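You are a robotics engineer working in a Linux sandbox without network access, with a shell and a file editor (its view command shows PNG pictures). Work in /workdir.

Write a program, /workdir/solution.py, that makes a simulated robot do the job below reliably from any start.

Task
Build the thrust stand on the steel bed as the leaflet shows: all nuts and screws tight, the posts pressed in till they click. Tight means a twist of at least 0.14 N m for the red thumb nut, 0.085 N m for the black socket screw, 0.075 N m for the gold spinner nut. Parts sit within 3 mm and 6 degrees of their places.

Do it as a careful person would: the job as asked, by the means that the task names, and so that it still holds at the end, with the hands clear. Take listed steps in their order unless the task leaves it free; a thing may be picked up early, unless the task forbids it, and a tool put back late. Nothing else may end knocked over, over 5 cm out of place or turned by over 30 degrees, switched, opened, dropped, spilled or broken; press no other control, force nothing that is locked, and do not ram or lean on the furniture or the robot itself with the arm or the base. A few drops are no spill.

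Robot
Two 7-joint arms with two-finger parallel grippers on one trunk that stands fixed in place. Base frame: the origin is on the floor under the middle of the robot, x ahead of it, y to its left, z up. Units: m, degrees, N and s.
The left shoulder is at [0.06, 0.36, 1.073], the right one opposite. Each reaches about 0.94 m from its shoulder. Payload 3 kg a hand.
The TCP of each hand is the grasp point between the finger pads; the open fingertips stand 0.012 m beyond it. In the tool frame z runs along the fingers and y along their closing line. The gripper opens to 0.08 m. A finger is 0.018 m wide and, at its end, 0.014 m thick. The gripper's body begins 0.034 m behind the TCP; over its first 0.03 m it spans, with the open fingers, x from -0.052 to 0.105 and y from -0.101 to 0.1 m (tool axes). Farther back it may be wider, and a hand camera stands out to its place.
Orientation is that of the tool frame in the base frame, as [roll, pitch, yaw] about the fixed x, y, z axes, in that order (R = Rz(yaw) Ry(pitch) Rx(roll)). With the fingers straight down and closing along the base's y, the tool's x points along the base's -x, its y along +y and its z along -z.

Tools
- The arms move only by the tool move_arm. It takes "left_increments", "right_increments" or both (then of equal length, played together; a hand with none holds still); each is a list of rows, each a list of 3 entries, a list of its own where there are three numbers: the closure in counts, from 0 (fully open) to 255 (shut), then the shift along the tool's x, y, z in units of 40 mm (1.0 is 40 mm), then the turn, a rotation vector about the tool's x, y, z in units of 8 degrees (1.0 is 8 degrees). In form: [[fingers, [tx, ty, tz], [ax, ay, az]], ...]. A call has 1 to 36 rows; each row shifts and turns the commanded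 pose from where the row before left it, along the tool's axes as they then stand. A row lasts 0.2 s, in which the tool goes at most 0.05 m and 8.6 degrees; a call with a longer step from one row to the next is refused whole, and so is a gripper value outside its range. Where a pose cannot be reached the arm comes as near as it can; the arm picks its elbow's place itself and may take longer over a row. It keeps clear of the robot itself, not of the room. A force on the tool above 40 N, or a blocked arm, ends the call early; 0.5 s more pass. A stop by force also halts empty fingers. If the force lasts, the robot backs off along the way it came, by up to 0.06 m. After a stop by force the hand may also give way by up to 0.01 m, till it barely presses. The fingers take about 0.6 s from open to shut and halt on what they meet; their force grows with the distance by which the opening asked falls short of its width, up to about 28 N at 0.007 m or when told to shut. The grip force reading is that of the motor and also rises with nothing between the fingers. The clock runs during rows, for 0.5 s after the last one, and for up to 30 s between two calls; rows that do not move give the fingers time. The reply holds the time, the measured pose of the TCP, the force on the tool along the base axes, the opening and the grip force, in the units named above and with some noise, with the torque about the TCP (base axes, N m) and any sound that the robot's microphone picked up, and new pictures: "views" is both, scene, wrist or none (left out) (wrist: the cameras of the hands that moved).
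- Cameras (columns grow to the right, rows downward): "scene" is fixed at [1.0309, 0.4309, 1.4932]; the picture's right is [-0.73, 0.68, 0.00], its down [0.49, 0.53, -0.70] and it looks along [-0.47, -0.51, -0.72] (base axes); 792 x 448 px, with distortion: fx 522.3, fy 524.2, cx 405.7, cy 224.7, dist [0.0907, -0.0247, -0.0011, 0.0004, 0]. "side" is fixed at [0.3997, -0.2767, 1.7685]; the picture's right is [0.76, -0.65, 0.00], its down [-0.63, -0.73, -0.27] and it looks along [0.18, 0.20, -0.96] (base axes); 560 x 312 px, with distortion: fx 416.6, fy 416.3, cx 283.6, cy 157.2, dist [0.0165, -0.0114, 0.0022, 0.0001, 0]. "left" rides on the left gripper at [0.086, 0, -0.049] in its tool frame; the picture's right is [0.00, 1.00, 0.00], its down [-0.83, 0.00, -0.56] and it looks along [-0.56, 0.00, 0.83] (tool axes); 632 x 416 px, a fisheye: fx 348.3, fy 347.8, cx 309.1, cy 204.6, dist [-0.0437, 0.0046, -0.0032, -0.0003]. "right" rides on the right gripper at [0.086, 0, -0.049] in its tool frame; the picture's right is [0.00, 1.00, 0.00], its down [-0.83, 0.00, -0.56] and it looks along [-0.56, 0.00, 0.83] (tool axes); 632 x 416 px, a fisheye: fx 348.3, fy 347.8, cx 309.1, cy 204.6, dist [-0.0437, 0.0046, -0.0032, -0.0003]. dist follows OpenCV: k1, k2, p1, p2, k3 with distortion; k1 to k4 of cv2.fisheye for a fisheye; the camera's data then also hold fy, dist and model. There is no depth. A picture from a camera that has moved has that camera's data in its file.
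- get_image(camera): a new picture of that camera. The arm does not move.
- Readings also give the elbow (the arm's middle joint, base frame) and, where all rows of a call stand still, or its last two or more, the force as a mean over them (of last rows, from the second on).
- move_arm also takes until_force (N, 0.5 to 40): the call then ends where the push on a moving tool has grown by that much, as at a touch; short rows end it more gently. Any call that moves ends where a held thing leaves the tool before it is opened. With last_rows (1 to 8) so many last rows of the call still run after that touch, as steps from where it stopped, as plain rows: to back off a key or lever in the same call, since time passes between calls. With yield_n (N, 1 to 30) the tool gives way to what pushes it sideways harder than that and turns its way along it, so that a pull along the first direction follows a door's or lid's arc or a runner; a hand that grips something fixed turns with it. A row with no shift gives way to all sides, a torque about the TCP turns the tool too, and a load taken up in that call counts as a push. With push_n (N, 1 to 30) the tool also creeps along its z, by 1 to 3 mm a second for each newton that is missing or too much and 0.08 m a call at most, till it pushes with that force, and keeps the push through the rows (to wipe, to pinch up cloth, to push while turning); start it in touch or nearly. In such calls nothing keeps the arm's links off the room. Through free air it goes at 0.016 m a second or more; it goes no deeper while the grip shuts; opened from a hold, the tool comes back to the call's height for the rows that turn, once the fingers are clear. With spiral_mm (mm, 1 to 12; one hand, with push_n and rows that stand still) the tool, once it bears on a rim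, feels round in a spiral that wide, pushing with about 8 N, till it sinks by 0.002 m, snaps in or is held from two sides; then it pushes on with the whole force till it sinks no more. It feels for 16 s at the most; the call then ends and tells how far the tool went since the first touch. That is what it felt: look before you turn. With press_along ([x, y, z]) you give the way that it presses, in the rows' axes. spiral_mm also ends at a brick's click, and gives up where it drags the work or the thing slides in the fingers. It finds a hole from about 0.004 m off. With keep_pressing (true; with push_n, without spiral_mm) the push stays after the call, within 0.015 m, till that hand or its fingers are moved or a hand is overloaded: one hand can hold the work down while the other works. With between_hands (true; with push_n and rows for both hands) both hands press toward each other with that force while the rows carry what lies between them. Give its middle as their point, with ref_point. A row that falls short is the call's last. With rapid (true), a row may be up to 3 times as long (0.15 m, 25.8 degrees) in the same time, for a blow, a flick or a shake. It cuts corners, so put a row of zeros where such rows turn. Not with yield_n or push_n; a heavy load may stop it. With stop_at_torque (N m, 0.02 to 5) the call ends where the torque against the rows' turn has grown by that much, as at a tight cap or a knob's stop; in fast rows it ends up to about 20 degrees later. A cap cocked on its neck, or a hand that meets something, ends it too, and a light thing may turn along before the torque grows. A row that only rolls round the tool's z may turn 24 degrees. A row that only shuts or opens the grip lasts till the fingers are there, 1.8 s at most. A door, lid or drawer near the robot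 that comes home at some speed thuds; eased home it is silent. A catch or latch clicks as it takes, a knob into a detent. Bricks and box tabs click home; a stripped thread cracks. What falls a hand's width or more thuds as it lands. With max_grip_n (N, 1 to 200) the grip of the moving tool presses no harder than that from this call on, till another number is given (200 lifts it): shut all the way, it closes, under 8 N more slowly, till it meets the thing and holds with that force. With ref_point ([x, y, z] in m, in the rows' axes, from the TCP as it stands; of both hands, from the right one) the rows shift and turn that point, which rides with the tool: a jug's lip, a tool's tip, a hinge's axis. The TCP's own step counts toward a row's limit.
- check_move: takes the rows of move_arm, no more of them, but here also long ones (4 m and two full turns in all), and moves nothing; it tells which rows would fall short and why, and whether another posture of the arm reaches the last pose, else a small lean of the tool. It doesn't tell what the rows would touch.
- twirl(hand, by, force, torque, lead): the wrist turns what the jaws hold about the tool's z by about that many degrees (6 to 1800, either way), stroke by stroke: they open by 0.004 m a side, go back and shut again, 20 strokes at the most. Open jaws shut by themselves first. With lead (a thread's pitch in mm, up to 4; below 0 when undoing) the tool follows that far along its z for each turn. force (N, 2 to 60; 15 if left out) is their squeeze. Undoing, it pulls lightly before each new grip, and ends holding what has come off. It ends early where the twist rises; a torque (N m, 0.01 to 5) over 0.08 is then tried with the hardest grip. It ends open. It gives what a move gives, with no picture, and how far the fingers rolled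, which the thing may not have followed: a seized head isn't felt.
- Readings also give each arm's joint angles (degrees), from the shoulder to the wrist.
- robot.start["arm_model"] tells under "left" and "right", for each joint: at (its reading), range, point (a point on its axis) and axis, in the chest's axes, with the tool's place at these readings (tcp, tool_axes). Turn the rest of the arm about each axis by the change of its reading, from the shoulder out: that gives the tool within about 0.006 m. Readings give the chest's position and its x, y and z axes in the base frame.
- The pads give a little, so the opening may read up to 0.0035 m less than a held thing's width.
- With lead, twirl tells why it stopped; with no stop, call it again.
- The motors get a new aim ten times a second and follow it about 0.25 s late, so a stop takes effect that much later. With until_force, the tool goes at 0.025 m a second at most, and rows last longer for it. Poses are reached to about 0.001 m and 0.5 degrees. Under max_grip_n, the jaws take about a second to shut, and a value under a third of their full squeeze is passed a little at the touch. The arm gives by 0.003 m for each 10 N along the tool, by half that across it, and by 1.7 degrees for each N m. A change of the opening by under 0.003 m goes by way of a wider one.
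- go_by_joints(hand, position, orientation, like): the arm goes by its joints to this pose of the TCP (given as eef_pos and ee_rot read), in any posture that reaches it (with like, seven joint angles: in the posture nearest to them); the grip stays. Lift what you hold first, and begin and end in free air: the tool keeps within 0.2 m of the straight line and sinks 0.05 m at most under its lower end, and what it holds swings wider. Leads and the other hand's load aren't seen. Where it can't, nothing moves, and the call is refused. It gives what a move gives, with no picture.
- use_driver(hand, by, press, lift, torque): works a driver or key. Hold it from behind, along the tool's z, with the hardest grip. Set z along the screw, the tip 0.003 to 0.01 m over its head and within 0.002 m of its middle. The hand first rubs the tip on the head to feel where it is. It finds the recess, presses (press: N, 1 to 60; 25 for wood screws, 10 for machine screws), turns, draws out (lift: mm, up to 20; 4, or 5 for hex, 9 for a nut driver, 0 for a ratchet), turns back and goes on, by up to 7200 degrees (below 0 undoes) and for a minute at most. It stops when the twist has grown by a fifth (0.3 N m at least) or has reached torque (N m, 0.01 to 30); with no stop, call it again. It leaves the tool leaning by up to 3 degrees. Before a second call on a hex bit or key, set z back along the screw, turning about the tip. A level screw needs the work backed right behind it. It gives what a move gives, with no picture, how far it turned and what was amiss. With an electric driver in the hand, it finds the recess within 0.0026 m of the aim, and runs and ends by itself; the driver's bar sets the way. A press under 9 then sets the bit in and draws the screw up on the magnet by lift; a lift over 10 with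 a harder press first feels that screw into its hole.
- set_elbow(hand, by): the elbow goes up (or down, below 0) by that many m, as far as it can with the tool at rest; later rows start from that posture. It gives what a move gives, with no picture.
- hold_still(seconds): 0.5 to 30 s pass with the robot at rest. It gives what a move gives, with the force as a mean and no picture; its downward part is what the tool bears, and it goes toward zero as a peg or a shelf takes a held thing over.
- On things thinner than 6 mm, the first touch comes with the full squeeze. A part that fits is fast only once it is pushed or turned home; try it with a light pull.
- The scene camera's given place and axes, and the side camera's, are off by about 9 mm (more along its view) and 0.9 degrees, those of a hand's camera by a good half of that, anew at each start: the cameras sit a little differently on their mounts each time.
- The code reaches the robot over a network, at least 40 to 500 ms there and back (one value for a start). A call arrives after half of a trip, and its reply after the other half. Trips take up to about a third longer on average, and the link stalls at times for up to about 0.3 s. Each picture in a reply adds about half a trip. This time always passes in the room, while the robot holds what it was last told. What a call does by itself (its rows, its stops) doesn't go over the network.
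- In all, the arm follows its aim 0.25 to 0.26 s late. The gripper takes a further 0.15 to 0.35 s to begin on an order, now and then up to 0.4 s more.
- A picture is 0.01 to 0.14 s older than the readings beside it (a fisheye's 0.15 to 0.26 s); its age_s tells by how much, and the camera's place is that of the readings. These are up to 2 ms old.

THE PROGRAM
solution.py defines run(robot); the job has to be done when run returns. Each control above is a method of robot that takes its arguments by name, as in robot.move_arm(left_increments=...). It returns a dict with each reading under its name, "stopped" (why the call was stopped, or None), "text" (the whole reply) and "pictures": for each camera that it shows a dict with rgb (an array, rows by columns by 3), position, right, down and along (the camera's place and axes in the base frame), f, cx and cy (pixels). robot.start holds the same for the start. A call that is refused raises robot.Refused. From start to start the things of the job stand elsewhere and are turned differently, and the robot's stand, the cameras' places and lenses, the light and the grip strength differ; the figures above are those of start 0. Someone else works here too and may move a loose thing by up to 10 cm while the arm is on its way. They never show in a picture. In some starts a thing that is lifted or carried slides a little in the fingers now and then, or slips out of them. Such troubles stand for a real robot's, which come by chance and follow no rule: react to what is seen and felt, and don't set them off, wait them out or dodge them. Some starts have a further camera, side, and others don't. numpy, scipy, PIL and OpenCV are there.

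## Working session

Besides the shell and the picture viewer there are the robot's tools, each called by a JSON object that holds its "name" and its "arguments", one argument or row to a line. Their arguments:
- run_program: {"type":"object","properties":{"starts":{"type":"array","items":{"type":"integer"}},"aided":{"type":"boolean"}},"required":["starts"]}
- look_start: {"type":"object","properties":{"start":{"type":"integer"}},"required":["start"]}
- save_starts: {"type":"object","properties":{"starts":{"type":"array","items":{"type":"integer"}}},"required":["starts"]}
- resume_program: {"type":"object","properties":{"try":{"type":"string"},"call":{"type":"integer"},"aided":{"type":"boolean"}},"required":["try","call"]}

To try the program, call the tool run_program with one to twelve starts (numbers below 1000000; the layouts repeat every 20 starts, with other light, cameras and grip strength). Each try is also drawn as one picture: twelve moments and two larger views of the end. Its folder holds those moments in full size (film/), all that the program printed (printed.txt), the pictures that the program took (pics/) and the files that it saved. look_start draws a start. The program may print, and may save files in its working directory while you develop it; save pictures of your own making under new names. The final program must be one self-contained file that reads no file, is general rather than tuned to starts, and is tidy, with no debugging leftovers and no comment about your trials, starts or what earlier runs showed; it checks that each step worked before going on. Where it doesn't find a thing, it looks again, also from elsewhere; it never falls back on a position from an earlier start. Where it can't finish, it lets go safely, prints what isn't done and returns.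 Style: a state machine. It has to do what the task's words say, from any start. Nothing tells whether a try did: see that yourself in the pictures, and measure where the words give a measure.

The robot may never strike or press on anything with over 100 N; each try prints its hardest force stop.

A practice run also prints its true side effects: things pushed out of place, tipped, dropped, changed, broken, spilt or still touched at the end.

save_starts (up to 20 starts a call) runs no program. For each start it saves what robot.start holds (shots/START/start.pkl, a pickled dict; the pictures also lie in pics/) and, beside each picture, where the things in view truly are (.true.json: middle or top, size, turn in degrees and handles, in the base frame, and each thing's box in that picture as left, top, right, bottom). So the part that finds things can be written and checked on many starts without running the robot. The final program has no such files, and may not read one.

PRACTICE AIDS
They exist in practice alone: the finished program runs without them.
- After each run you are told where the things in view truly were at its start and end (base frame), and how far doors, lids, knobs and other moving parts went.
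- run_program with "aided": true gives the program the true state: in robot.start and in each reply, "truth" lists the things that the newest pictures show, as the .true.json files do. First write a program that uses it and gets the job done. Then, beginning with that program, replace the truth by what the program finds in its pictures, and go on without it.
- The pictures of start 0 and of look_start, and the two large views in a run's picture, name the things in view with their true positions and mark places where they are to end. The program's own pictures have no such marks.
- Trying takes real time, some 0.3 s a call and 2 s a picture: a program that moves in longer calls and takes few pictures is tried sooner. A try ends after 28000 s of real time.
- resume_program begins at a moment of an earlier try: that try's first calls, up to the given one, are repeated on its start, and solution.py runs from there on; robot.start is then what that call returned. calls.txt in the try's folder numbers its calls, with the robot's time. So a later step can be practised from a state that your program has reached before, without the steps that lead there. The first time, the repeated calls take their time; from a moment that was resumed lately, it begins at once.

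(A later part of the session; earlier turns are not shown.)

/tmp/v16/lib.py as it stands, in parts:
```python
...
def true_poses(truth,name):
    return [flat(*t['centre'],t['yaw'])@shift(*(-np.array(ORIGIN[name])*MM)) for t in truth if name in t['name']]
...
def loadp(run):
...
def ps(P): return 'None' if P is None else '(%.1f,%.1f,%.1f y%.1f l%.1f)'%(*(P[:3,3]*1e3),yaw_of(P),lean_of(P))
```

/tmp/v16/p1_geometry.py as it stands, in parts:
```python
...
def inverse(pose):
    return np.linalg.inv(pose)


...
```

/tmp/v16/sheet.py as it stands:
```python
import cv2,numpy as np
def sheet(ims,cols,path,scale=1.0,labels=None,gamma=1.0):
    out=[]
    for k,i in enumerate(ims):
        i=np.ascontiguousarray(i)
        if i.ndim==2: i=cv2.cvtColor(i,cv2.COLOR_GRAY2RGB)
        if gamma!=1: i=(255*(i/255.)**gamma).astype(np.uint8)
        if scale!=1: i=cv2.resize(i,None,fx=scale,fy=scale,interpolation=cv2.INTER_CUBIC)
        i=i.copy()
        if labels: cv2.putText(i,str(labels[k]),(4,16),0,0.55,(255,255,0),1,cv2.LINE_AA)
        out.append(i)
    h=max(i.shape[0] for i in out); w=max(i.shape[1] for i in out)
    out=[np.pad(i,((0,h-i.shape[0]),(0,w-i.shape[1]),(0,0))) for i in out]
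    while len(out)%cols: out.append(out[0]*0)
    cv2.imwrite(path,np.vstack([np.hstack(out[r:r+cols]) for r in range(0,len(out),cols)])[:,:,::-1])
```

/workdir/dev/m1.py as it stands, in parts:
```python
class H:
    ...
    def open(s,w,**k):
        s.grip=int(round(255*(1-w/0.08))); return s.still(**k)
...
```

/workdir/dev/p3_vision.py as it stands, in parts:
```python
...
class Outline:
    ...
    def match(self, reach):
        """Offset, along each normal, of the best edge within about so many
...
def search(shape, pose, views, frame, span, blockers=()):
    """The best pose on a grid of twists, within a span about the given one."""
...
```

```bash
cd /workdir/dev; cat p6_plan.py; cat lg.sh f.sh build.sh
```

```text
# --------------------------------------------------------------------------
# Planning: poses that are in reach and clear of everything, and ways to them
# --------------------------------------------------------------------------

PAD_MIDDLE = (0, 4)
PAD_SPOTS = (PAD_MIDDLE, (2.5, 4), (-2.5, 4), (0, 7), (5.5, 5), (-5.5, 5), (0, 9.5),
             (4, 8), (-4, 8), (6.5, 9.5), (-6.5, 9.5))
TILTS = np.arange(-90, 46, 5)
ROLLS = (5, -5, 10, -10)
SHOVES = np.array([0, 10, 20, 30, 45, 60, 75, 90, 105, 120, 135]) * MM
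MOST_FALL = 8 * MM
LIFT_TO_SPARE = 0.09
SWIVELS = np.arange(-45, 46, 15)


@dataclass
class Grasp:
    approach: np.ndarray  # pose of the thing in the tool frame before the fingers shut
    hold: np.ndarray      # the same once the pads have lined it up
    contact: np.ndarray   # where the pads touch it, in the tool frame
    width: float
    opening: float        # of the fingers before and after


def link_gaps(bench, hand, joints, skip=None):
    """How far each of the arm's links stays from the wall and the things, for rows of joint angles."""
    links = hand.arm.links(joints)
    return np.minimum(bench.wall_gap(links), bench.relief(skip).headroom(links, Relief.WIDE))


def strains(bench, hand, tools, openings, skip=None):
    """A cost for each tool pose, at which the fingers take the given openings:
    small with room to spare, infinite if it can't be taken."""
    _, firsts, copies = np.unique(tools.reshape(-1, 16).round(4) + 0.0, axis=0,
                                  return_index=True, return_inverse=True)
    tools, relief = tools[firsts], bench.relief(skip)
    costs = np.zeros(len(tools))
    for snag in bench.snags:
        apart = inverse(snag) @ tools
        costs += 5 * ((np.linalg.norm(apart[:, :3, 3], axis=1) < 12 * MM) & (apart.trace(0, 1, 2) > 3.9))

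    def charge(chosen, room, least, ample, weight=1):
        costs[chosen] += np.where(room < least, np.inf, weight * ramp(room, ample, least))
        return np.flatnonzero(np.isfinite(costs))

    alive = np.arange(len(tools))
    jaws = [fingers(opening) for opening in np.atleast_1d(openings)]
    for shapes, margin, least, cramps in ((jaws, Relief.TIGHT, 0.9 * MM, (2.5, 0.7)),
                                          ([HAND], Relief.FAIR, 4 * MM, (1.5,))):
        corners = apply_each(tools[alive], np.vstack([shape.corners for shape in shapes]))
        charge(alive, bench.wall_gap(corners), 1.5 * MM, 15 * MM, 3)
        alive = charge(alive, relief.headroom(corners, margin), least, 2 * least, 0)
        points = apply_each(tools[alive], np.vstack([shape.cloud for shape in shapes]))
        for wider, cramp in enumerate(cramps, margin + 1):
            costs[alive] += cramp * (relief.headroom(points, wider) < least)
        alive = charge(alive, relief.headroom(points, margin), least, 2 * least)
    for lift in (0, LIFT_TO_SPARE):
        if len(alive):
            joints, room = hand.arm.solve(raised(tools[alive], lift))
            costs[alive] += 0.05 * np.abs(joints[:, 6] - hand.joints[6])
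            charge(alive, link_gaps(bench, hand, joints, skip).min(1), 4 * MM, 30 * MM, 2)
            alive = charge(alive, room, 3, 18)
    return costs[copies.ravel()]


def easiest(bench, hand, tools, openings, extra=0.0, skip=None):
    """The index of the best of some tool poses, or None."""
    tools = np.asarray(tools)
    costs = strains(bench, hand, tools, openings, skip) + extra
    return int(costs.argmin()) if np.isfinite(costs.min()) else None


def grip_frames(thing, pairs):
    """The tool frames that close on a thing along the most level lines of a set of grips."""
    down = -thing.pose[:3, 2] if lean_of(thing.pose) < 20 else -UP
    lines = np.array([thing.pose[:3, :3] @ line for _, line in pairs])
    most_slope = min(0.62, np.abs(lines @ down).min() + 0.05)
    frames = []
    for (point, _), line in zip(pairs, lines):
        for side in (line, -line) if abs(line @ down) < most_slope else ():
            across = unit(np.cross(side, down))
            frames.append(shift(*apply(thing.pose, point)))
            frames[-1][:3, :3] = np.stack([across, side, np.cross(across, side)], 1)
    return np.array(frames)


def grasp_groups(thing):
    """Ways to grip a thing, the best first: (cost, width, frames on the thing, frames in which
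    the fingers shut, tilt, spot on the pads, opening). Where the two frames differ, the pads
    turn the thing as they shut."""
    groups = []
    for rank, (width, pairs) in enumerate(thing.kind.grips):
        frames = grip_frames(thing, pairs)
        if not len(frames):
            continue
        slopes = np.degrees(np.arctan(-frames[:, 2, 1] / frames[:, 2, 2]))
        stances = [(0, frames, 16), (2, frames, 8)]
        if np.abs(slopes).max() > 4:
            levelled = frames @ np.array([turn("x", slope) for slope in slopes])
            stances += [(2, levelled, 20), (4, levelled, 12)]
        if 8 * MM < width < 33 * MM:
            stances += [(2 + abs(roll), frames @ turn("x", roll), 8) for roll in ROLLS]
        for (misfit, shutting, spare), tilt, spot in itertools.product(stances, TILTS, PAD_SPOTS):
            cost = 3 * rank + misfit + abs(tilt) / 8 + math.dist(spot, PAD_MIDDLE) / 4
            contact = np.array([spot[0], 0, spot[1]]) * MM
            groups.append((cost, width, frames, shutting, tilt, contact, min(FULL_OPENING, width + spare * MM)))
    return sorted(groups, key=lambda group: group[0])


def plan_grasp(bench, hand, thing, goals, end_on=False):
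    """The best grasp that can be had both where the thing is and at one of its goals, or None.
    goals gives poses and their costs for an array of holds. With end_on, the thing's axis must
    come to lie along the tool's."""
    best_cost, best, probes, relief = np.inf, None, thing.kind.shape.probes, bench.relief()
    for cost, width, frames, shutting, tilt, contact, opening in grasp_groups(thing):
        if cost > best_cost - 0.5:
            break
        stance = turn("y", -tilt) @ shift(*-contact)
        tools, holds = shutting @ stance, inverse(frames @ stance) @ thing.pose
        usable = relief.headroom(apply_each(tools, fingers(opening).cloud), Relief.TIGHT) > 0.9 * MM
        usable &= relief.headroom(apply_each(tools, HAND.corners), Relief.FAIR) > 4 * MM
        if end_on:
            usable &= (holds[:, 2, 2] < -0.999) & (abs(contact[0]) < MM) & (shutting is frames)
        if not usable.any():
            continue
        tools, holds = tools[usable], holds[usable]
        poses, costs = goals(holds)
        placing = poses @ inverse(holds)[:, None]
        costs = cost + costs + np.maximum(0, np.degrees(np.arccos(-placing[..., 2, 2].clip(-1, 1))) - 45) / 5
        if costs.min() < best_cost:
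            costs += strains(bench, hand, tools, (width, opening), thing)[:, None]
        for index in np.flatnonzero(costs.min(1) < best_cost):
            held = apply(holds[index], probes)
            if HAND.depth(held).min() < 1.5 * MM or fingers(width + 3 * MM).depth(held).min() < 0:
                costs[index] = np.inf
        hopeful = costs < best_cost
        if hopeful.any():
            costs[hopeful] += strains(bench, hand, placing[hopeful], (width, opening), thing)
        if costs.min() < best_cost:
            best_cost, index = costs.min(), costs.min(1).argmin()
            best = Grasp(inverse(tools[index]) @ thing.pose, holds[index], contact, width, opening)
    return best


def free_spots(bench, hands, thing):
    """The middles of three wide free patches of the mat, other than the thing's own, that the hands reach well."""
    (front, back), (right, left) = bench.mat
    inset = max(thing.kind.shape.radius + 20 * MM, 60 * MM)
    spots = np.mgrid[front + inset:back - inset:0.01, right + 0.12:left - inset:0.01].reshape(2, -1).T
    merits = np.minimum(bench.relief(thing).room_round(spots, bench.height + MM), inset + 50 * MM)
    for hand in set(hands):
        span = np.linalg.norm(spots - hand.arm.points[0, :2], axis=1)
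        merits -= np.maximum(0, np.abs(span - 0.55) - 0.13) + 0.01 * np.abs(span - 0.55)
    chosen = [apply(thing.last_pose if thing.pose is None else thing.pose, thing.kind.shape.centre)[:2]]
    for apart in (30 * MM, 80 * MM, 80 * MM):
        merits[np.linalg.norm(spots - chosen[-1], axis=1) < apart] -= 1
        chosen.append(spots[merits.argmax()])
    return chosen[1:]


def set_downs(bench, hands, thing):
    """Goals at which a thing can be let go on the mat, so that it settles as near
    to upright as may be, and leaves the first of the hands room to grip it anew."""
    kind, relief = thing.kind, bench.relief(thing)
    tools = np.array([pointing_down((0, 0, 0), 0, tilt) for tilt in TILTS])
    lowest = np.minimum(apply_each(tools, fingers(0).corners)[..., 2].min(1) - 1.2 * MM,
                        apply_each(tools, HAND.corners)[..., 2].min(1) - 5 * MM)
    stands = np.array([flat(*spot, bench.height, yaw)
                       for spot in free_spots(bench, hands, thing) for yaw in range(0, 360, 30)])
    next_grips = [pointing_down((0, 0, 20 * MM), yaw, tilt) for yaw in (0, 180) for tilt in (20, -45)]
    awkward = np.isinf(strains(bench, hands[0], (stands[:, None] @ next_grips).reshape(-1, 4, 4), 30 * MM, thing))
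    awkward = awkward.reshape(len(stands), -1).sum(1)
    probes = kind.shape.probes[::len(kind.shape.probes) // 60 + 1]

    def goals(holds):
        poses = tools @ holds[:, None]
        bottoms = (poses[..., 2, :3] @ kind.shape.corners.T).min(-1) + poses[..., 2, 3]
        falls = np.maximum(0, bottoms - lowest)
        leans = kind.leans_from_rests(poses[..., 2, :3]) / list(kind.rests.values())
        costs = np.where(leans < 1, 30 * np.arange(len(kind.rests)) + 6 * leans, np.inf).min(-1)
        costs += np.where(falls < MOST_FALL, falls / MM, np.inf) + np.abs(TILTS) / 20
        poses[..., :2, 3] = -poses[..., :2, :3] @ kind.shape.centre
        poses[..., 2, 3] += falls - bottoms
        best = np.arange(len(holds))[:, None], costs.argsort(1)[:, :3]
        poses = (stands @ poses[best][:, :, None]).reshape(-1, 4, 4)
        crowded = relief.headroom(apply_each(poses, probes), Relief.WIDE) < -MM
        costs = np.where(crowded, np.inf, (costs[best][..., None] + awkward).ravel())
        return poses.reshape(len(holds), -1, 4, 4), costs.reshape(len(holds), -1)

    return goals


def shove_gains(bench, thing, ways):
    """How much nearer to the open a thing gets (ways, lengths) if it is pushed; -inf if it is blocked."""
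    body = apply(thing.pose, thing.kind.shape.cloud)
    bottom = body[:, 2].min()
    probes = body[body[:, 2] > bottom + 2 * MM][::len(body) // 120 + 1]
    gaps = np.array([bench.gaps(probes + SHOVES[:, None, None] * way, thing) for way in ways])
    blocked = np.maximum.accumulate(gaps < np.minimum(gaps[:, :1], MM) - 0.5 * MM, 1)
    ends = (thing.centre + SHOVES[:, None] * ways[:, None])[..., :2]
    (front, back), (right, left) = bench.mat
    astray = np.linalg.norm(ends - ends.clip((front + 0.05, right + 0.1), (back - 0.05, left)), axis=-1)
    room = np.minimum(bench.relief(thing).room_round(ends, bottom + 3 * MM), thing.kind.shape.radius / 2 + 35 * MM)
    return np.where(blocked | (SHOVES < 20 * MM), -np.inf, (room - astray - SHOVES / 8) / (4 * MM))


def plan_shove(bench, hand, thing):
    """The first and last tool pose of a level push with the shut fingers that takes a thing into the open, or None."""
    body, ways = apply(thing.pose, thing.kind.shape.cloud), circle(1)
    heights = {body[:, 2].min() + 2.5 * MM, max(body[:, 2].min() + 2.5 * MM, body[:, 2].max() - 6 * MM)}
    strokes, costs = [], []
    for way, gains in zip(ways, shove_gains(bench, thing, ways)):
        course = flat(*thing.centre[:2], 0, math.degrees(math.atan2(way[1], way[0])))
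        along, aside, _ = apply(inverse(course), body).T
        stances = itertools.product(range(0, 360, 90), (0, 25, -25, -50), np.array((0, 7, -7, 12, -12)) * MM, heights)
        for yaw, tilt, offset, height in stances if np.isfinite(gains.max()) else ():
            tool = pointing_down((0, 0, 0), yaw, tilt)
            tips = apply(tool, fingers(0).corners[fingers(0).corners[:, 2] > -7 * MM])
            behind = along[np.abs(aside - offset) < 17 * MM].min() - 5 * MM - tips[:, 0].max()
            lowest = tips[tips[:, 2].argsort()[:8]]
            start = course @ shift(behind, offset - lowest[:, 1].mean(), height - lowest[0, 2]) @ tool
            strokes.append([shift(*((length + 5 * MM * (length > 0)) * way)) @ start for length in SHOVES])
            costs.append(abs(offset) / (6 * MM) + abs(tilt) / 25 + (height - min(heights)) / (8 * MM) - gains)
    if not strokes:
        return None
    strokes, costs = np.array(strokes), np.array(costs)
    costs += strains(bench, hand, strokes[:, 0], 0)[:, None]
    needed = np.maximum.accumulate(np.isfinite(costs)[:, ::-1], 1)[:, ::-1]
    passing = np.full(costs.shape, np.inf)
    passing[needed] = strains(bench, hand, strokes[needed], 0, thing) if needed.any() else ()
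    costs += np.maximum.accumulate(passing, 1)
    best = np.unravel_index(costs.argmin(), costs.shape)
    return (strokes[best[0], 0], strokes[best]) if np.isfinite(costs[best]) else None


def plan_view(bench, hand, target, reach, yaw, tilt, earlier=()):
    """A tool pose from which the camera sees a point, about as asked and not as in earlier views, or None."""
    options = list(itertools.product((1, 1.25, 1.6), range(-180, 180, 15), range(-30, 31, 10)))
    costs = np.array([8 * (farther - 1) + abs(aside) / 25 + abs(more) / 12 for farther, aside, more in options])
    tools = np.array([pointing_down(target, yaw + aside, tilt + more)
                      @ shift(*(-farther * reach * CAMERA_SIGHT - CAMERA_ON_TOOL))
                      for farther, aside, more in options])
    eyes = apply_each(tools, CAMERA_ON_TOOL[None])[:, 0]
    for shape, pose in bench.blockers():
        costs += 4 * shape.shades(apply(inverse(pose), eyes), apply(inverse(pose), target))
    for view in earlier:
        costs += 5 * (unit(eyes - target) @ unit(view.pose[:3, 3] - target) > math.cos(math.radians(20)))
    costs -= costs.min()
    for chosen in (costs < 2, costs < 5, costs < np.inf):
        index = easiest(bench, hand, tools[chosen], FULL_OPENING, costs[chosen])
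        if index is not None:
            return tools[chosen][index]
    return None


def plan_way(bench, hand, goal):
    """Poses that lead up and across, over everything in the way, to above a goal."""
    ends, _ = hand.arm.solve([hand.aim, goal])
    ends[0] = hand.joints + wrap(ends[0] - hand.joints, 2 * math.pi)
    count = math.ceil(max(np.degrees(np.abs(ends[1] - ends[0]).max()) / 7, distance(hand.aim, goal) / 0.03))
    tools, _, _ = hand.arm.forward(np.linspace(*ends, max(count, 1) + 1))
    tools[0], tools[-1] = hand.aim, goal
    asked = FULL_OPENING * (1 - hand.closure / SHUT)
    cloud = [HAND.cloud[::3], fingers(hand.opening).probes]
    cloud.append(apply(hand.hold, hand.load.kind.shape.probes) if hand.load else fingers(asked).probes)
    cloud = np.vstack(cloud)
    tools[:, 1, 3] += np.maximum(0, 15 * MM - bench.wall_gap(apply_each(tools, cloud)))
    points = apply_each(tools, cloud)
    room = np.minimum(bench.relief().headroom(points, Relief.WIDE) - (0.03 if hand.load else 0.02),
                      points[..., 2].min(1) - bench.height - 0.06)
    heights = np.pad(tools[:, 2, 3] - room, 1, "edge")
    heights = np.max([heights[:-2], heights[1:-1], heights[2:], np.linspace(*tools[[0, -1], 2, 3], len(tools))], 0)
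    tools[:, 2, 3] = np.minimum(np.maximum.accumulate(heights), np.maximum.accumulate(heights[::-1])[::-1])
    return [raised(hand.aim, tools[0, 2, 3] - hand.aim[2, 3]), *tools, raised(goal, tools[-1, 2, 3] - goal[2, 3])]


def plan_posture(bench, hand, way):
    """Joint angles to take at the start of a way so that the elbow stays clear
    and ends upright, or None if the present ones will do."""
    others, room = hand.arm.solve([way[0]] * len(SWIVELS), SWIVELS)
    passed = hand.arm.trace(np.vstack([hand.joints, others[room > 3]]), way)
    gaps = np.min([link_gaps(bench, hand, joints) for joints in passed], 0)
    costs = (3 * ramp(gaps, 45 * MM, 5 * MM).sum(1) + 2 * ramp(hand.arm.room(passed).min(0), 3, -15)
             + np.abs(np.degrees(passed[-1, :, 2])) / 30)
    costs[1:] += 1
    return passed[0, costs.argmin()] if costs.argmin() else None


def travel(bench, hand, goal):
    if distance(hand.aim, goal) < 8 * MM and angle_between(hand.aim, goal) < 4:
        hand.follow([goal])
        return
    way, stride = plan_way(bench, hand, goal), 0.02 if hand.load else 0.045
    off_wall = max(0, 40 * MM - bench.wall_gap(apply(way[0], HAND.corners)))
    free_air = shift(0, off_wall, 40 * MM) @ way[0]
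    posture = plan_posture(bench, hand, [free_air, *way, goal])
    if posture is not None:
        hand.follow([way[0], free_air], stride)
        hand.take_posture(free_air, posture)
        way = plan_way(bench, hand, goal)
    hand.follow(way, stride)
    if distance(hand.pose, way[-1]) > 6 * MM or angle_between(hand.pose, way[-1]) > 4:
        clear = bench.height + 0.26 + (hand.load.kind.shape.radius if hand.load else 0)
        above = raised(way[-1], max(0, clear - way[-1][2, 3]))
        hand.aim = hand.pose
        hand.rise(max(0, clear - hand.pose[2, 3]))
        hand.take_posture(above, hand.arm.solve([above])[0][0])
    if distance(hand.aim, goal) > 0.1 * MM:
        hand.follow([goal], stride)
#!/bin/bash
# compact log view: lg.sh RUN_startS from to width
sed -n "${2:-1},${3:-\$}p" /workdir/runs/$1/log.txt | sed -e "s/'right_increments': //; s/'left_increments': /L /; s/'hand': 'right', //; s/'position.*'like': [^]]*]//; s/move_arm //; s/the commanded pose is now the measured one//; s/'//g; s/, /,/g; s/press_along: \[[^]]*\]//; s/ \[[0-9]*\] / /; s/; the commanded pose now lies[^|]*//; s/the force on the tool changed by as much as was asked/TOUCH/g; s/ (right hand)//g; s/STOP stopped in row [0-9]*: \(.\{20\}\)[^|]*stopped in row/STOP/" | { if [ -z "$Q" ]; then sed -e 's/ q\[[^]]*\]//; s/ M\[[^]]*\]//'; else cat; fi; } | cut -c1-${4:-420}
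#!/bin/bash
# f.sh RUN_startS from to : trace without bed tracking lines
./o.sh $1 ${2:-0} ${3:-99999} ${4:-150} | grep -v ' bed err\| posture \|^#[0-9]* settle [0-9.]* ([^)]*) \(rack\|driver stand\)' | uniq
#!/bin/bash
# build.sh            -> plain program;  build.sh dev [extra.py] -> with logging tail
cd /workdir/dev
cat p[0-9]*.py > ../solution.py
if [ "$1" = dev ]; then cat tap.py tail.py $2 >> ../solution.py; fi
python3 -m py_compile ../solution.py && wc -l ../solution.py
```

```bash
cd /workdir/dev; cat o.sh; ./f.sh 020_start78 0 130 170 | sed -n 20,70p; ./lg.sh 020_start78 1 3 300
```

```text
#!/bin/bash
# o.sh RUN_startS from_call to_call : trace without the survey list
awk -v a=${2:-0} -v b=${3:-99999} '{ if (match($0,/#[0-9]+/)) n=substr($0,RSTART+1,RLENGTH-1)+0; if (n>=a && n<=b) print }' /workdir/runs/$1/out.txt | grep -v '^      \|NEXT_STEP\|RECOVER' | sed -e 's/ cpu[0-9.]*//; s/^ *//; s/truelean/tl/; s/contact//; s/ roll0//' | cut -c1-${4:-170}
#80 in hand 0.79 moved(0.1,0.2,-0.0) turned 0.1 cell err(-0.1,-0.4,-0.5) yaw0.1 tl0
#80 t173 SET_IN load cell sb0.0
#90 t194 CHECK load cell sb0.0
#91 holder 0.85 (539.0,-375.5,761.7 y-88.7 l3.3) rel (0.3,1.6,0.2 y1.3 l3.3) cell err(-0.5,0.0,-0.1) yaw0.3 tl0
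#91 t195 GRIP thumb nut sb0.0
grasp right tool(392.5,-224.8,756.4 y30.0 l10.0) [0. 0. 7.] open36
#93 settle 0.85 (391.5,-225.5,739.5 y0.0 l0.0) thumb err(-0.5,-0.5,-0.5) yaw0.0 tl0
grasp right tool(392.7,-225.0,756.4 y22.5 l10.0) [0. 0. 7.] open36
#101 in hand 0.92 moved(0.2,0.1,0.4) turned 0.0 thumb err(-0.6,-0.1,-0.6) yaw0.0 tl0
#101 t214 CARRY thumb nut sb0.0
#103 in hand 0.93 moved(-0.1,-0.1,-0.1) turned 0.0 thumb err(-0.9,-0.5,-1.1) yaw0.0 tl1
#103 t219 SET_IN thumb nut sb0.0
#115 t237 CHECK thumb nut sb0.0
#116 holder 0.83 (537.5,-292.9,788.3 y-22.4 l3.0) rel (0.3,0.2,4.8 y67.5 l3.0) thumb err(-0.2,0.0,-1.7) yaw0.0 tl0
#116 holder 0.86 (537.2,-292.9,789.5 y-22.4 l0.7) rel (0.3,-0.1,6.0 y67.5 l0.7) thumb err(-0.8,0.1,-0.5) yaw0.0 tl0
#116 holder 0.87 (537.1,-292.8,789.6 y-22.4 l0.7) rel (0.3,-0.2,6.1 y67.5 l0.7) thumb err(-0.8,0.1,-0.4) yaw0.0 tl0
#116 t238 TWIRL thumb nut sb0.0
#126 t312 CHECK thumb nut sb0.0
#127 holder 0.81 (537.0,-293.2,786.7 y-22.3 l0.8) rel (-0.2,-0.1,3.2 y67.5 l0.8) thumb err(-1.1,-0.2,-0.3) yaw0.0 tl0
#127 holder 0.70 (537.1,-293.1,788.5 y-22.4 l5.4) rel (-0.3,-0.0,5.0 y67.4 l5.4) thumb err(-0.5,0.4,1.4) yaw0.0 tl0
#127 t313 TWIRL thumb nut sb0.0
#1 {L 3 rows g0} t1.3 p[0.478,-0.0859,1.0931] r[-180.0,0.0,179.9] F[0.9,-0.5,0.0] w0.0799 gf0.1  
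#2 go_by_joints {hand: left,} t3.4 p[0.4774,-0.0865,1.092] r[179.6,-0.1,179.9] F[0.2,0.2,-0.2] w0.0799 gf0.0  
#3 {L 28 rows g0} t9.6 p[0.2985,0.6191,1.1502] r[-179.9,0.1,-180.0] F[-0.1,0.1,-0.1] w0.0799 gf0.1  
```

```bash
cd /workdir/runs; python3 - <<'E'
import glob,re
rows=[]
for f in sorted(glob.glob('01[5-9]_start*/out.txt')+glob.glob('020_start*/out.txt')):
    L=open(f).read().splitlines(); st=''
    for l in L:
        m=re.match(r'#\d+ t\d+ cpu\d+ (\w+) (.*) sb',l)
        if m: st=m.group(1)+' '+m.group(2)
        if st=='CHECK load cell' and 'holder' in l:
            m=re.search(r'holder ([\d.]+) .* rel \(([-\d.]+),([-\d.]+),([-\d.]+) y([-\d.]+) l([\d.]+)\)',l)
            if m: rows.append((f.split('/')[0],*map(float,m.groups())))
import numpy as np
print(len(rows))
for r in sorted(rows,key=lambda r:-abs(r[3]))[:16]: print(r)
print(np.percentile([abs(r[3]) for r in rows],[25,50,75,90]))
E
```

```text
39
('020_start78', 0.85, 0.3, 1.6, 0.2, 1.3, 3.3)
('015_start25', 0.82, 0.3, 0.5, 0.1, 0.3, 0.9)
('020_start72', 0.78, 0.1, 0.5, 0.2, 0.5, 1.7)
('018_start29', 0.86, -0.0, -0.4, 0.0, -0.4, 0.0)
('018_start36', 0.85, 0.1, 0.4, -0.3, 0.3, 0.2)
('020_start79', 0.82, -0.4, 0.4, -0.1, 0.3, 1.0)
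('018_start22', 0.83, -0.5, 0.3, -0.1, 0.1, 0.8)
('020_start77', 0.84, 0.5, -0.3, -0.4, -0.3, 0.9)
('020_start81', 0.82, -0.5, -0.3, -0.3, -0.2, 0.4)
('015_start30', 0.86, 0.3, -0.2, -0.1, -0.3, 0.4)
('015_start7', 0.82, -0.3, 0.2, -0.4, 0.0, 1.3)
('018_start45', 0.81, -0.2, 0.2, 0.1, 0.1, 0.3)
('019_start67', 0.84, -0.3, -0.2, 0.3, -0.1, 1.2)
('020_start58', 0.84, -0.1, 0.2, 0.1, 0.3, 0.7)
('020_start70', 0.85, -0.1, 0.2, -0.0, 0.2, 0.1)
('020_start75', 0.84, 0.2, -0.2, -0.5, -0.1, 0.5)
[0.1 0.1 0.2 0.4]
```

```bash
cd /workdir/dev; ./lg.sh 020_start78 78 92 260; ./f.sh 020_start78 60 80 170; ./f.sh 020_start78 130 200 170 | grep -i -A3 'motor' | head -30; python3 - <<'E'
from lib import *
V=loadp('020_start78')
for v in V:
    T={t['name']:t for t in v.truth}
    c=[t for n,t in T.items() if 'cell' in n]; b=[t for n,t in T.items() if 'bed' in n]
    if c and b and 85<v.n<200:
        B=true_poses(v.truth,'bed')[0]; C=true_poses(v.truth,'cell')[0]; print(v.n,v.tag,ps(inverse(B)@C),c[0]['tilt'])
E
```

```text
#78 {1 rows g255,views: wrist} t168.7 p[0.3992,-0.4145,0.7997] r[-179.9,-10.0,-113.7] F[-0.3,-0.2,-1.3] w0.0238 gf38.9  
#79 {15 rows g255} t172.6 p[0.5361,-0.3233,0.8434] r[179.9,-9.7,-89.9] F[0.1,-0.7,-2.7] w0.0238 gf39.2  
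#80 {1 rows g255,views: wrist} t173.4 p[0.536,-0.3234,0.8435] r[179.9,-9.7,-89.9] F[0.4,-0.1,-1.2] w0.0238 gf39.2  
#81 {1 rows g255} t174.5 p[0.5367,-0.3224,0.8438] r[179.9,-9.7,-89.9] F[1.5,0.4,-2.9] w0.0238 gf38.4  
#82 {1 rows g255} t175.3 p[0.5374,-0.3218,0.8452] r[180.0,-10.4,-89.9] F[-0.1,-0.1,-1.4] w0.0238 gf39.3  
#83 {8 rows g255,until_force: 3.0} t177.5 p[0.5374,-0.322,0.8155] r[180.0,-10.4,-89.9] F[-0.7,0.1,-1.8] w0.0238 gf39.4  
#84 {1 rows g255} t178.3 p[0.5376,-0.3213,0.8142] r[-180.0,-9.9,-90.3] F[0.0,0.2,-2.0] w0.0238 gf38.4  
#85 {1 rows g255} t179.1 p[0.5373,-0.3216,0.8137] r[179.9,-9.9,-90.3] F[0.8,0.4,-2.5] w0.0238 gf39.1  
#86 {20 rows g255,until_force: 3.0} t180.5 p[0.5374,-0.3205,0.8098] r[179.9,-10.0,-90.2] F[0.5,-0.5,-1.4] w0.0238 gf39.3 STOP stopped in row 4: TOUCH
#87 {18 rows g255,until_force: 3.0} t181.6 p[0.5376,-0.3209,0.8095] r[179.9,-10.0,-90.2] F[0.2,-0.9,-2.8] w0.0238 gf38.9 STOP stopped in row 2: TOUCH
#88 {4 rows g255,push_n: 7,,spiral_mm: 3} t191.9 p[0.5391,-0.3222,0.7767] r[180.0,-9.8,-88.5] F[0.0,0.8,-0.6] w0.0238 gf38.8 STOP stopped in row 4: it sank and bears again,or is held from two sides;  the right tool went since the first touch: [0.0016,-0.0009,-
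#89 {1 rows g128} t193.1 p[0.5391,-0.3222,0.7767] r[180.0,-9.8,-88.5] F[-0.2,-0.6,0.2] w0.0402 gf0.0  
#90 {4 rows g128} t194.5 p[0.5399,-0.3228,0.8379] r[180.0,-9.8,-88.5] F[-0.4,0.1,-0.8] w0.0402 gf0.0  
#91 {1 rows g128,views: wrist} t195.3 p[0.54,-0.3227,0.8379] r[-179.9,-9.8,-88.5] F[-0.5,0.5,-0.1] w0.0402 gf0.1  
#92 {12 rows g140} t199.6 p[0.3906,-0.2269,0.8253] r[-179.9,-9.7,-149.7] F[-0.2,-0.2,0.1] w0.0357 gf0.0  
#63 t148 CHECK spacer sb0.0
#64 holder 0.83 (537.5,-269.5,749.3 y90.2 l0.6) rel (-0.1,0.1,-0.1 y-179.8 l0.6) block err(-0.4,-0.5,-0.7) yaw0.2 tl0
#64 t148 GRIP load cell sb0.0
grasp right tool(398.3,-413.8,754.4 y66.4 l10.0) [0. 0. 4.] open40
#68 settle 0.87 (377.1,-463.5,739.5 y-113.5 l0.0) cell err(-0.6,-0.5,-0.3) yaw0.5 tl0
grasp right tool(398.7,-413.8,754.4 y66.5 l10.0) [0. 0. 4.] open40
#78 in hand 0.78 moved(-0.1,-0.0,0.2) turned 0.2 cell err(0.0,0.4,-0.3) yaw0.3 tl0
#78 t169 CARRY load cell sb0.0
#80 in hand 0.79 moved(0.1,0.2,-0.0) turned 0.1 cell err(-0.1,-0.4,-0.5) yaw0.1 tl0
#80 t173 SET_IN load cell sb0.0
91 check load cell (0.5,1.9,11.8 y1.0 l0.0) 0
93 grip thumb nut (0.5,1.9,11.8 y1.0 l0.0) 0
101 grip thumb nut (0.5,1.9,11.8 y1.0 l0.0) 0
103 carry thumb nut (0.5,1.9,11.8 y1.0 l0.0) 0
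116 check thumb nut (0.5,1.9,11.8 y1.0 l0.0) 0
127 check thumb nut (1.5,1.9,11.8 y1.0 l0.0) 0
138 check thumb nut (1.5,3.9,11.8 y2.0 l0.0) 0
147 check thumb nut (1.5,2.9,11.8 y2.0 l0.0) 0
149 grip thumb nut (1.5,2.9,11.8 y2.0 l0.0) 0
159 grip thumb nut (1.5,2.9,11.8 y2.0 l0.0) 0
161 carry thumb nut (1.5,2.9,11.8 y2.0 l0.0) 0
176 check thumb nut (1.5,2.9,11.8 y2.0 l0.0) 0
185 check thumb nut (1.5,2.9,11.8 y2.0 l0.0) 0
196 check thumb nut (1.5,2.9,11.8 y2.0 l0.0) 0
```

```bash
cd /workdir/runs; python3 - <<'E'
import glob,re,collections
C=collections.defaultdict(lambda:[0,0]); no=[]
for f in sorted(glob.glob('01[4-9]_start*/out.txt')+glob.glob('020_start*/out.txt')):
    L=open(f).read().splitlines(); log={}
    for l in open(f.replace('out','log')):
        m=re.match(r'#(\d+) ',l)
        if m: log[int(m.group(1))]=l
    S=[(int(m.group(1)),m.group(2),m.group(3)) for m in (re.match(r'#(\d+) t\d+ cpu\d+ (\w+) (.*) sb',l) for l in L) if m]
    for (a,st,part),(b,_,_) in zip(S,S[1:]):
        if st!='SET_IN': continue
        calls=[log.get(i,'') for i in range(a+1,b+1)]
        u=[c for c in calls if 'until_force' in c]
        if len(u)<2: continue
        t='STOP' in u[-1]; C[part][t]+=1
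        if not t and part!='guard ring': no.append((f.split('/')[0],a,part))
print(dict(C)); print(no)
E
python3 - <<'E'
import glob,re
# in-hand fits of screws: score, shift
for f in sorted(glob.glob('/workdir/runs/01[4-9]_start*/out.txt')+glob.glob('/workdir/runs/020_start*/out.txt')):
    tool=''
    for l in open(f):
        if 'grasp' in l and 'tool' in l: tool=re.search(r' l([\d.]+)\)',l).group(1)
        m=re.search(r'in hand ([\d.]+) moved\(([-\d.]+),([-\d.]+),([-\d.]+)\).* screw',l)
        if m and abs(float(m.group(4)))>1.5: print(f.split('/')[3],'tilt',tool,l.strip())
E
```

```text
Traceback (most recent call last):
  File "<stdin>", line 5, in <module>
FileNotFoundError: [Errno 2] No such file or directory: '016_start1001/log.txt'
```

```bash
cd /workdir/runs; python3 - <<'E'
import glob,re,collections,os
C=collections.defaultdict(lambda:[0,0]); no=[]
for f in sorted(glob.glob('01[0-9]_start*/out.txt')+glob.glob('020_start*/out.txt')):
    if not os.path.exists(f.replace('out','log')): continue
    L=open(f).read().splitlines(); log={}
    for l in open(f.replace('out','log')):
        m=re.match(r'#(\d+) ',l)
        if m: log[int(m.group(1))]=l
    S=[(int(m.group(1)),m.group(2),m.group(3)) for m in (re.match(r'#(\d+) t\d+ cpu\d+ (\w+) (.*) sb',l) for l in L) if m]
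    for (a,st,part),(b,_,_) in zip(S,S[1:]):
        if st!='SET_IN': continue
        calls=[log.get(i,'') for i in range(a+1,b+1)]
        u=[c for c in calls if 'until_force' in c]
        if len(u)<2: continue
        t='STOP' in u[-1]; C[part][t]+=1
        if not t and part!='guard ring': no.append((f.split('/')[0],a,part))
print(dict(C)); print(no)
E
python3 - <<'E'
import glob,re
for f in sorted(glob.glob('/workdir/runs/01[0-9]_start*/out.txt')+glob.glob('/workdir/runs/020_start*/out.txt')):
    tool=''
    for l in open(f):
        if 'grasp' in l and 'tool' in l: tool=re.search(r' l([\d.]+)\)',l).group(1)
        m=re.search(r'in hand ([\d.]+) moved\(([-\d.]+),([-\d.]+),([-\d.]+)\).* screw',l)
        if m and (abs(float(m.group(4)))>1.2 or float(tool)>55): print(f.split('/')[3],'tilt',tool,l.strip())
E
```

```text
{'spacer': [11, 50], 'load cell': [1, 53], 'thumb nut': [18, 78], 'motor': [7, 31], 'screw': [7, 64], 'driver': [2, 41], 'propeller': [0, 25], 'spinner nut': [3, 21], 'post': [21, 46], 'guard ring': [17, 8]}
[('013_start10', 58, 'spacer'), ('014_start11', 497, 'post'), ('014_start13', 470, 'motor'), ('014_start13', 527, 'screw'), ('014_start4', 90, 'spacer'), ('014_start4', 207, 'thumb nut'), ('014_start4', 461, 'spinner nut'), ('014_start4', 547, 'post'), ('014_start4', 573, 'post'), ('015_start1001', 40, 'spacer'), ('015_start1001', 284, 'screw'), ('015_start1001', 509, 'spinner nut'), ('015_start1001', 611, 'post'), ('015_start1001', 637, 'post'), ('015_start12', 454, 'post'), ('015_start15', 94, 'thumb nut'), ('015_start15', 231, 'screw'), ('015_start15', 317, 'driver'), ('015_start15', 472, 'post'), ('015_start16', 43, 'spacer'), ('015_start16', 521, 'post'), ('015_start19', 470, 'post'), ('015_start19', 497, 'post'), ('015_start19', 523, 'post'),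 ('015_start20', 44, 'spacer'), ('015_start25', 495, 'post'), ('015_start30', 43, 'spacer'), ('015_start30', 156, 'thumb nut'), ('015_start30', 572, 'post'), ('015_start30', 599, 'post'), ('015_start37', 150, 'thumb nut'), ('015_start37', 569, 'post'), ('015_start7', 280, 'screw'), ('015_start8', 155, 'thumb nut'), ('015_start8', 475, 'post'), ('018_start21', 182, 'thumb nut'), ('018_start22', 204, 'motor'), ('018_start29', 235, 'thumb nut'), ('018_start36', 42, 'spacer'), ('018_start36', 88, 'thumb nut'), ('018_start40', 70, 'spacer'), ('018_start45', 109, 'thumb nut'), ('018_start45', 225, 'motor'), ('019_start58', 74, 'spacer'), ('019_start61', 524, 'driver'), ('019_start62', 98, 'thumb nut'), ('019_start62', 198, 'motor'), ('019_start65', 252, 'motor'), ('019_start67', 71, 'spacer'), ('019_start67', 129, 'thumb nut'), ('019_start68', 100, 'thumb nut'), ('019_start73', 163, 'thumb nut'), ('019_start74', 290, 'screw'), ('020_start70', 260, 'screw'), ('020_start72', 155, 'thumb nut'), ('020_start72', 455, 'post'), ('020_start72', 486, 'post'), ('020_start75', 45, 'spacer'), ('020_start75', 276, 'screw'), ('020_start75', 491, 'spinner nut'), ('020_start75', 587, 'post'), ('020_start77', 109, 'thumb nut'), ('020_start77', 558, 'post'), ('020_start78', 161, 'thumb nut'), ('020_start78', 593, 'post'), ('020_start79', 76, 'load cell'), ('020_start79', 213, 'motor'), ('020_start81', 211, 'motor'), ('020_start83', 130, 'thumb nut'), ('020_start83', 181, 'thumb nut')]
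```

```bash
cd /workdir/runs; grep -n 'fake\|ALIGN\|CUT\|END' 0[12]*_start*/out.txt | grep -v END | head; grep -h 'swing' 0[12]*_start*/out.txt | awk '{print $2}' | sort -n | uniq -c | (head -4; echo ...; tail -4); cat 021_start200/printed.txt 021_start210/printed.txt 021_start213/printed.txt
```

```text
      1 -2.9
      1 -2.3
      1 -1.9
      1 -1.1
...
Setback: the fingers did not get the thumb nut.
Setback: the driver has not turned the screw.
Setback: the propeller is not seen at its place.
Setback: the propeller can't be found.
Setback: the propeller can't be found.
Setback: the propeller can't be found.
The thrust stand is built.
Setback: the screw is no longer where it was.
Setback: the screw is no longer in its hole.
Setback: the screw can't be found.
Setback: the screw is no longer in its hole.
Setback: the screw can't be found.
Setback: the screw can't be found.
Setback: the screw can't be found.
Setback: the screw can't be found.
Not done: screw, driver, propeller, spinner nut, post, post, post, guard ring.
Setback: the fingers met something on their way to the spacer.
Setback: the screw has slipped out of the fingers.
Setback: the driver has slipped out of the fingers.
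Setback: the driver can't be found.
Setback: the driver is not seen at its place.
Setback: the fingers met something on their way to the driver.
Setback: the fingers met something on their way to the driver.
Setback: the driver is no longer where it was.
Setback: the driver can't be found.
Setback: the driver can't be found.
Not done: screw, screw, driver, propeller, spinner nut, post, post, post, guard ring.
```

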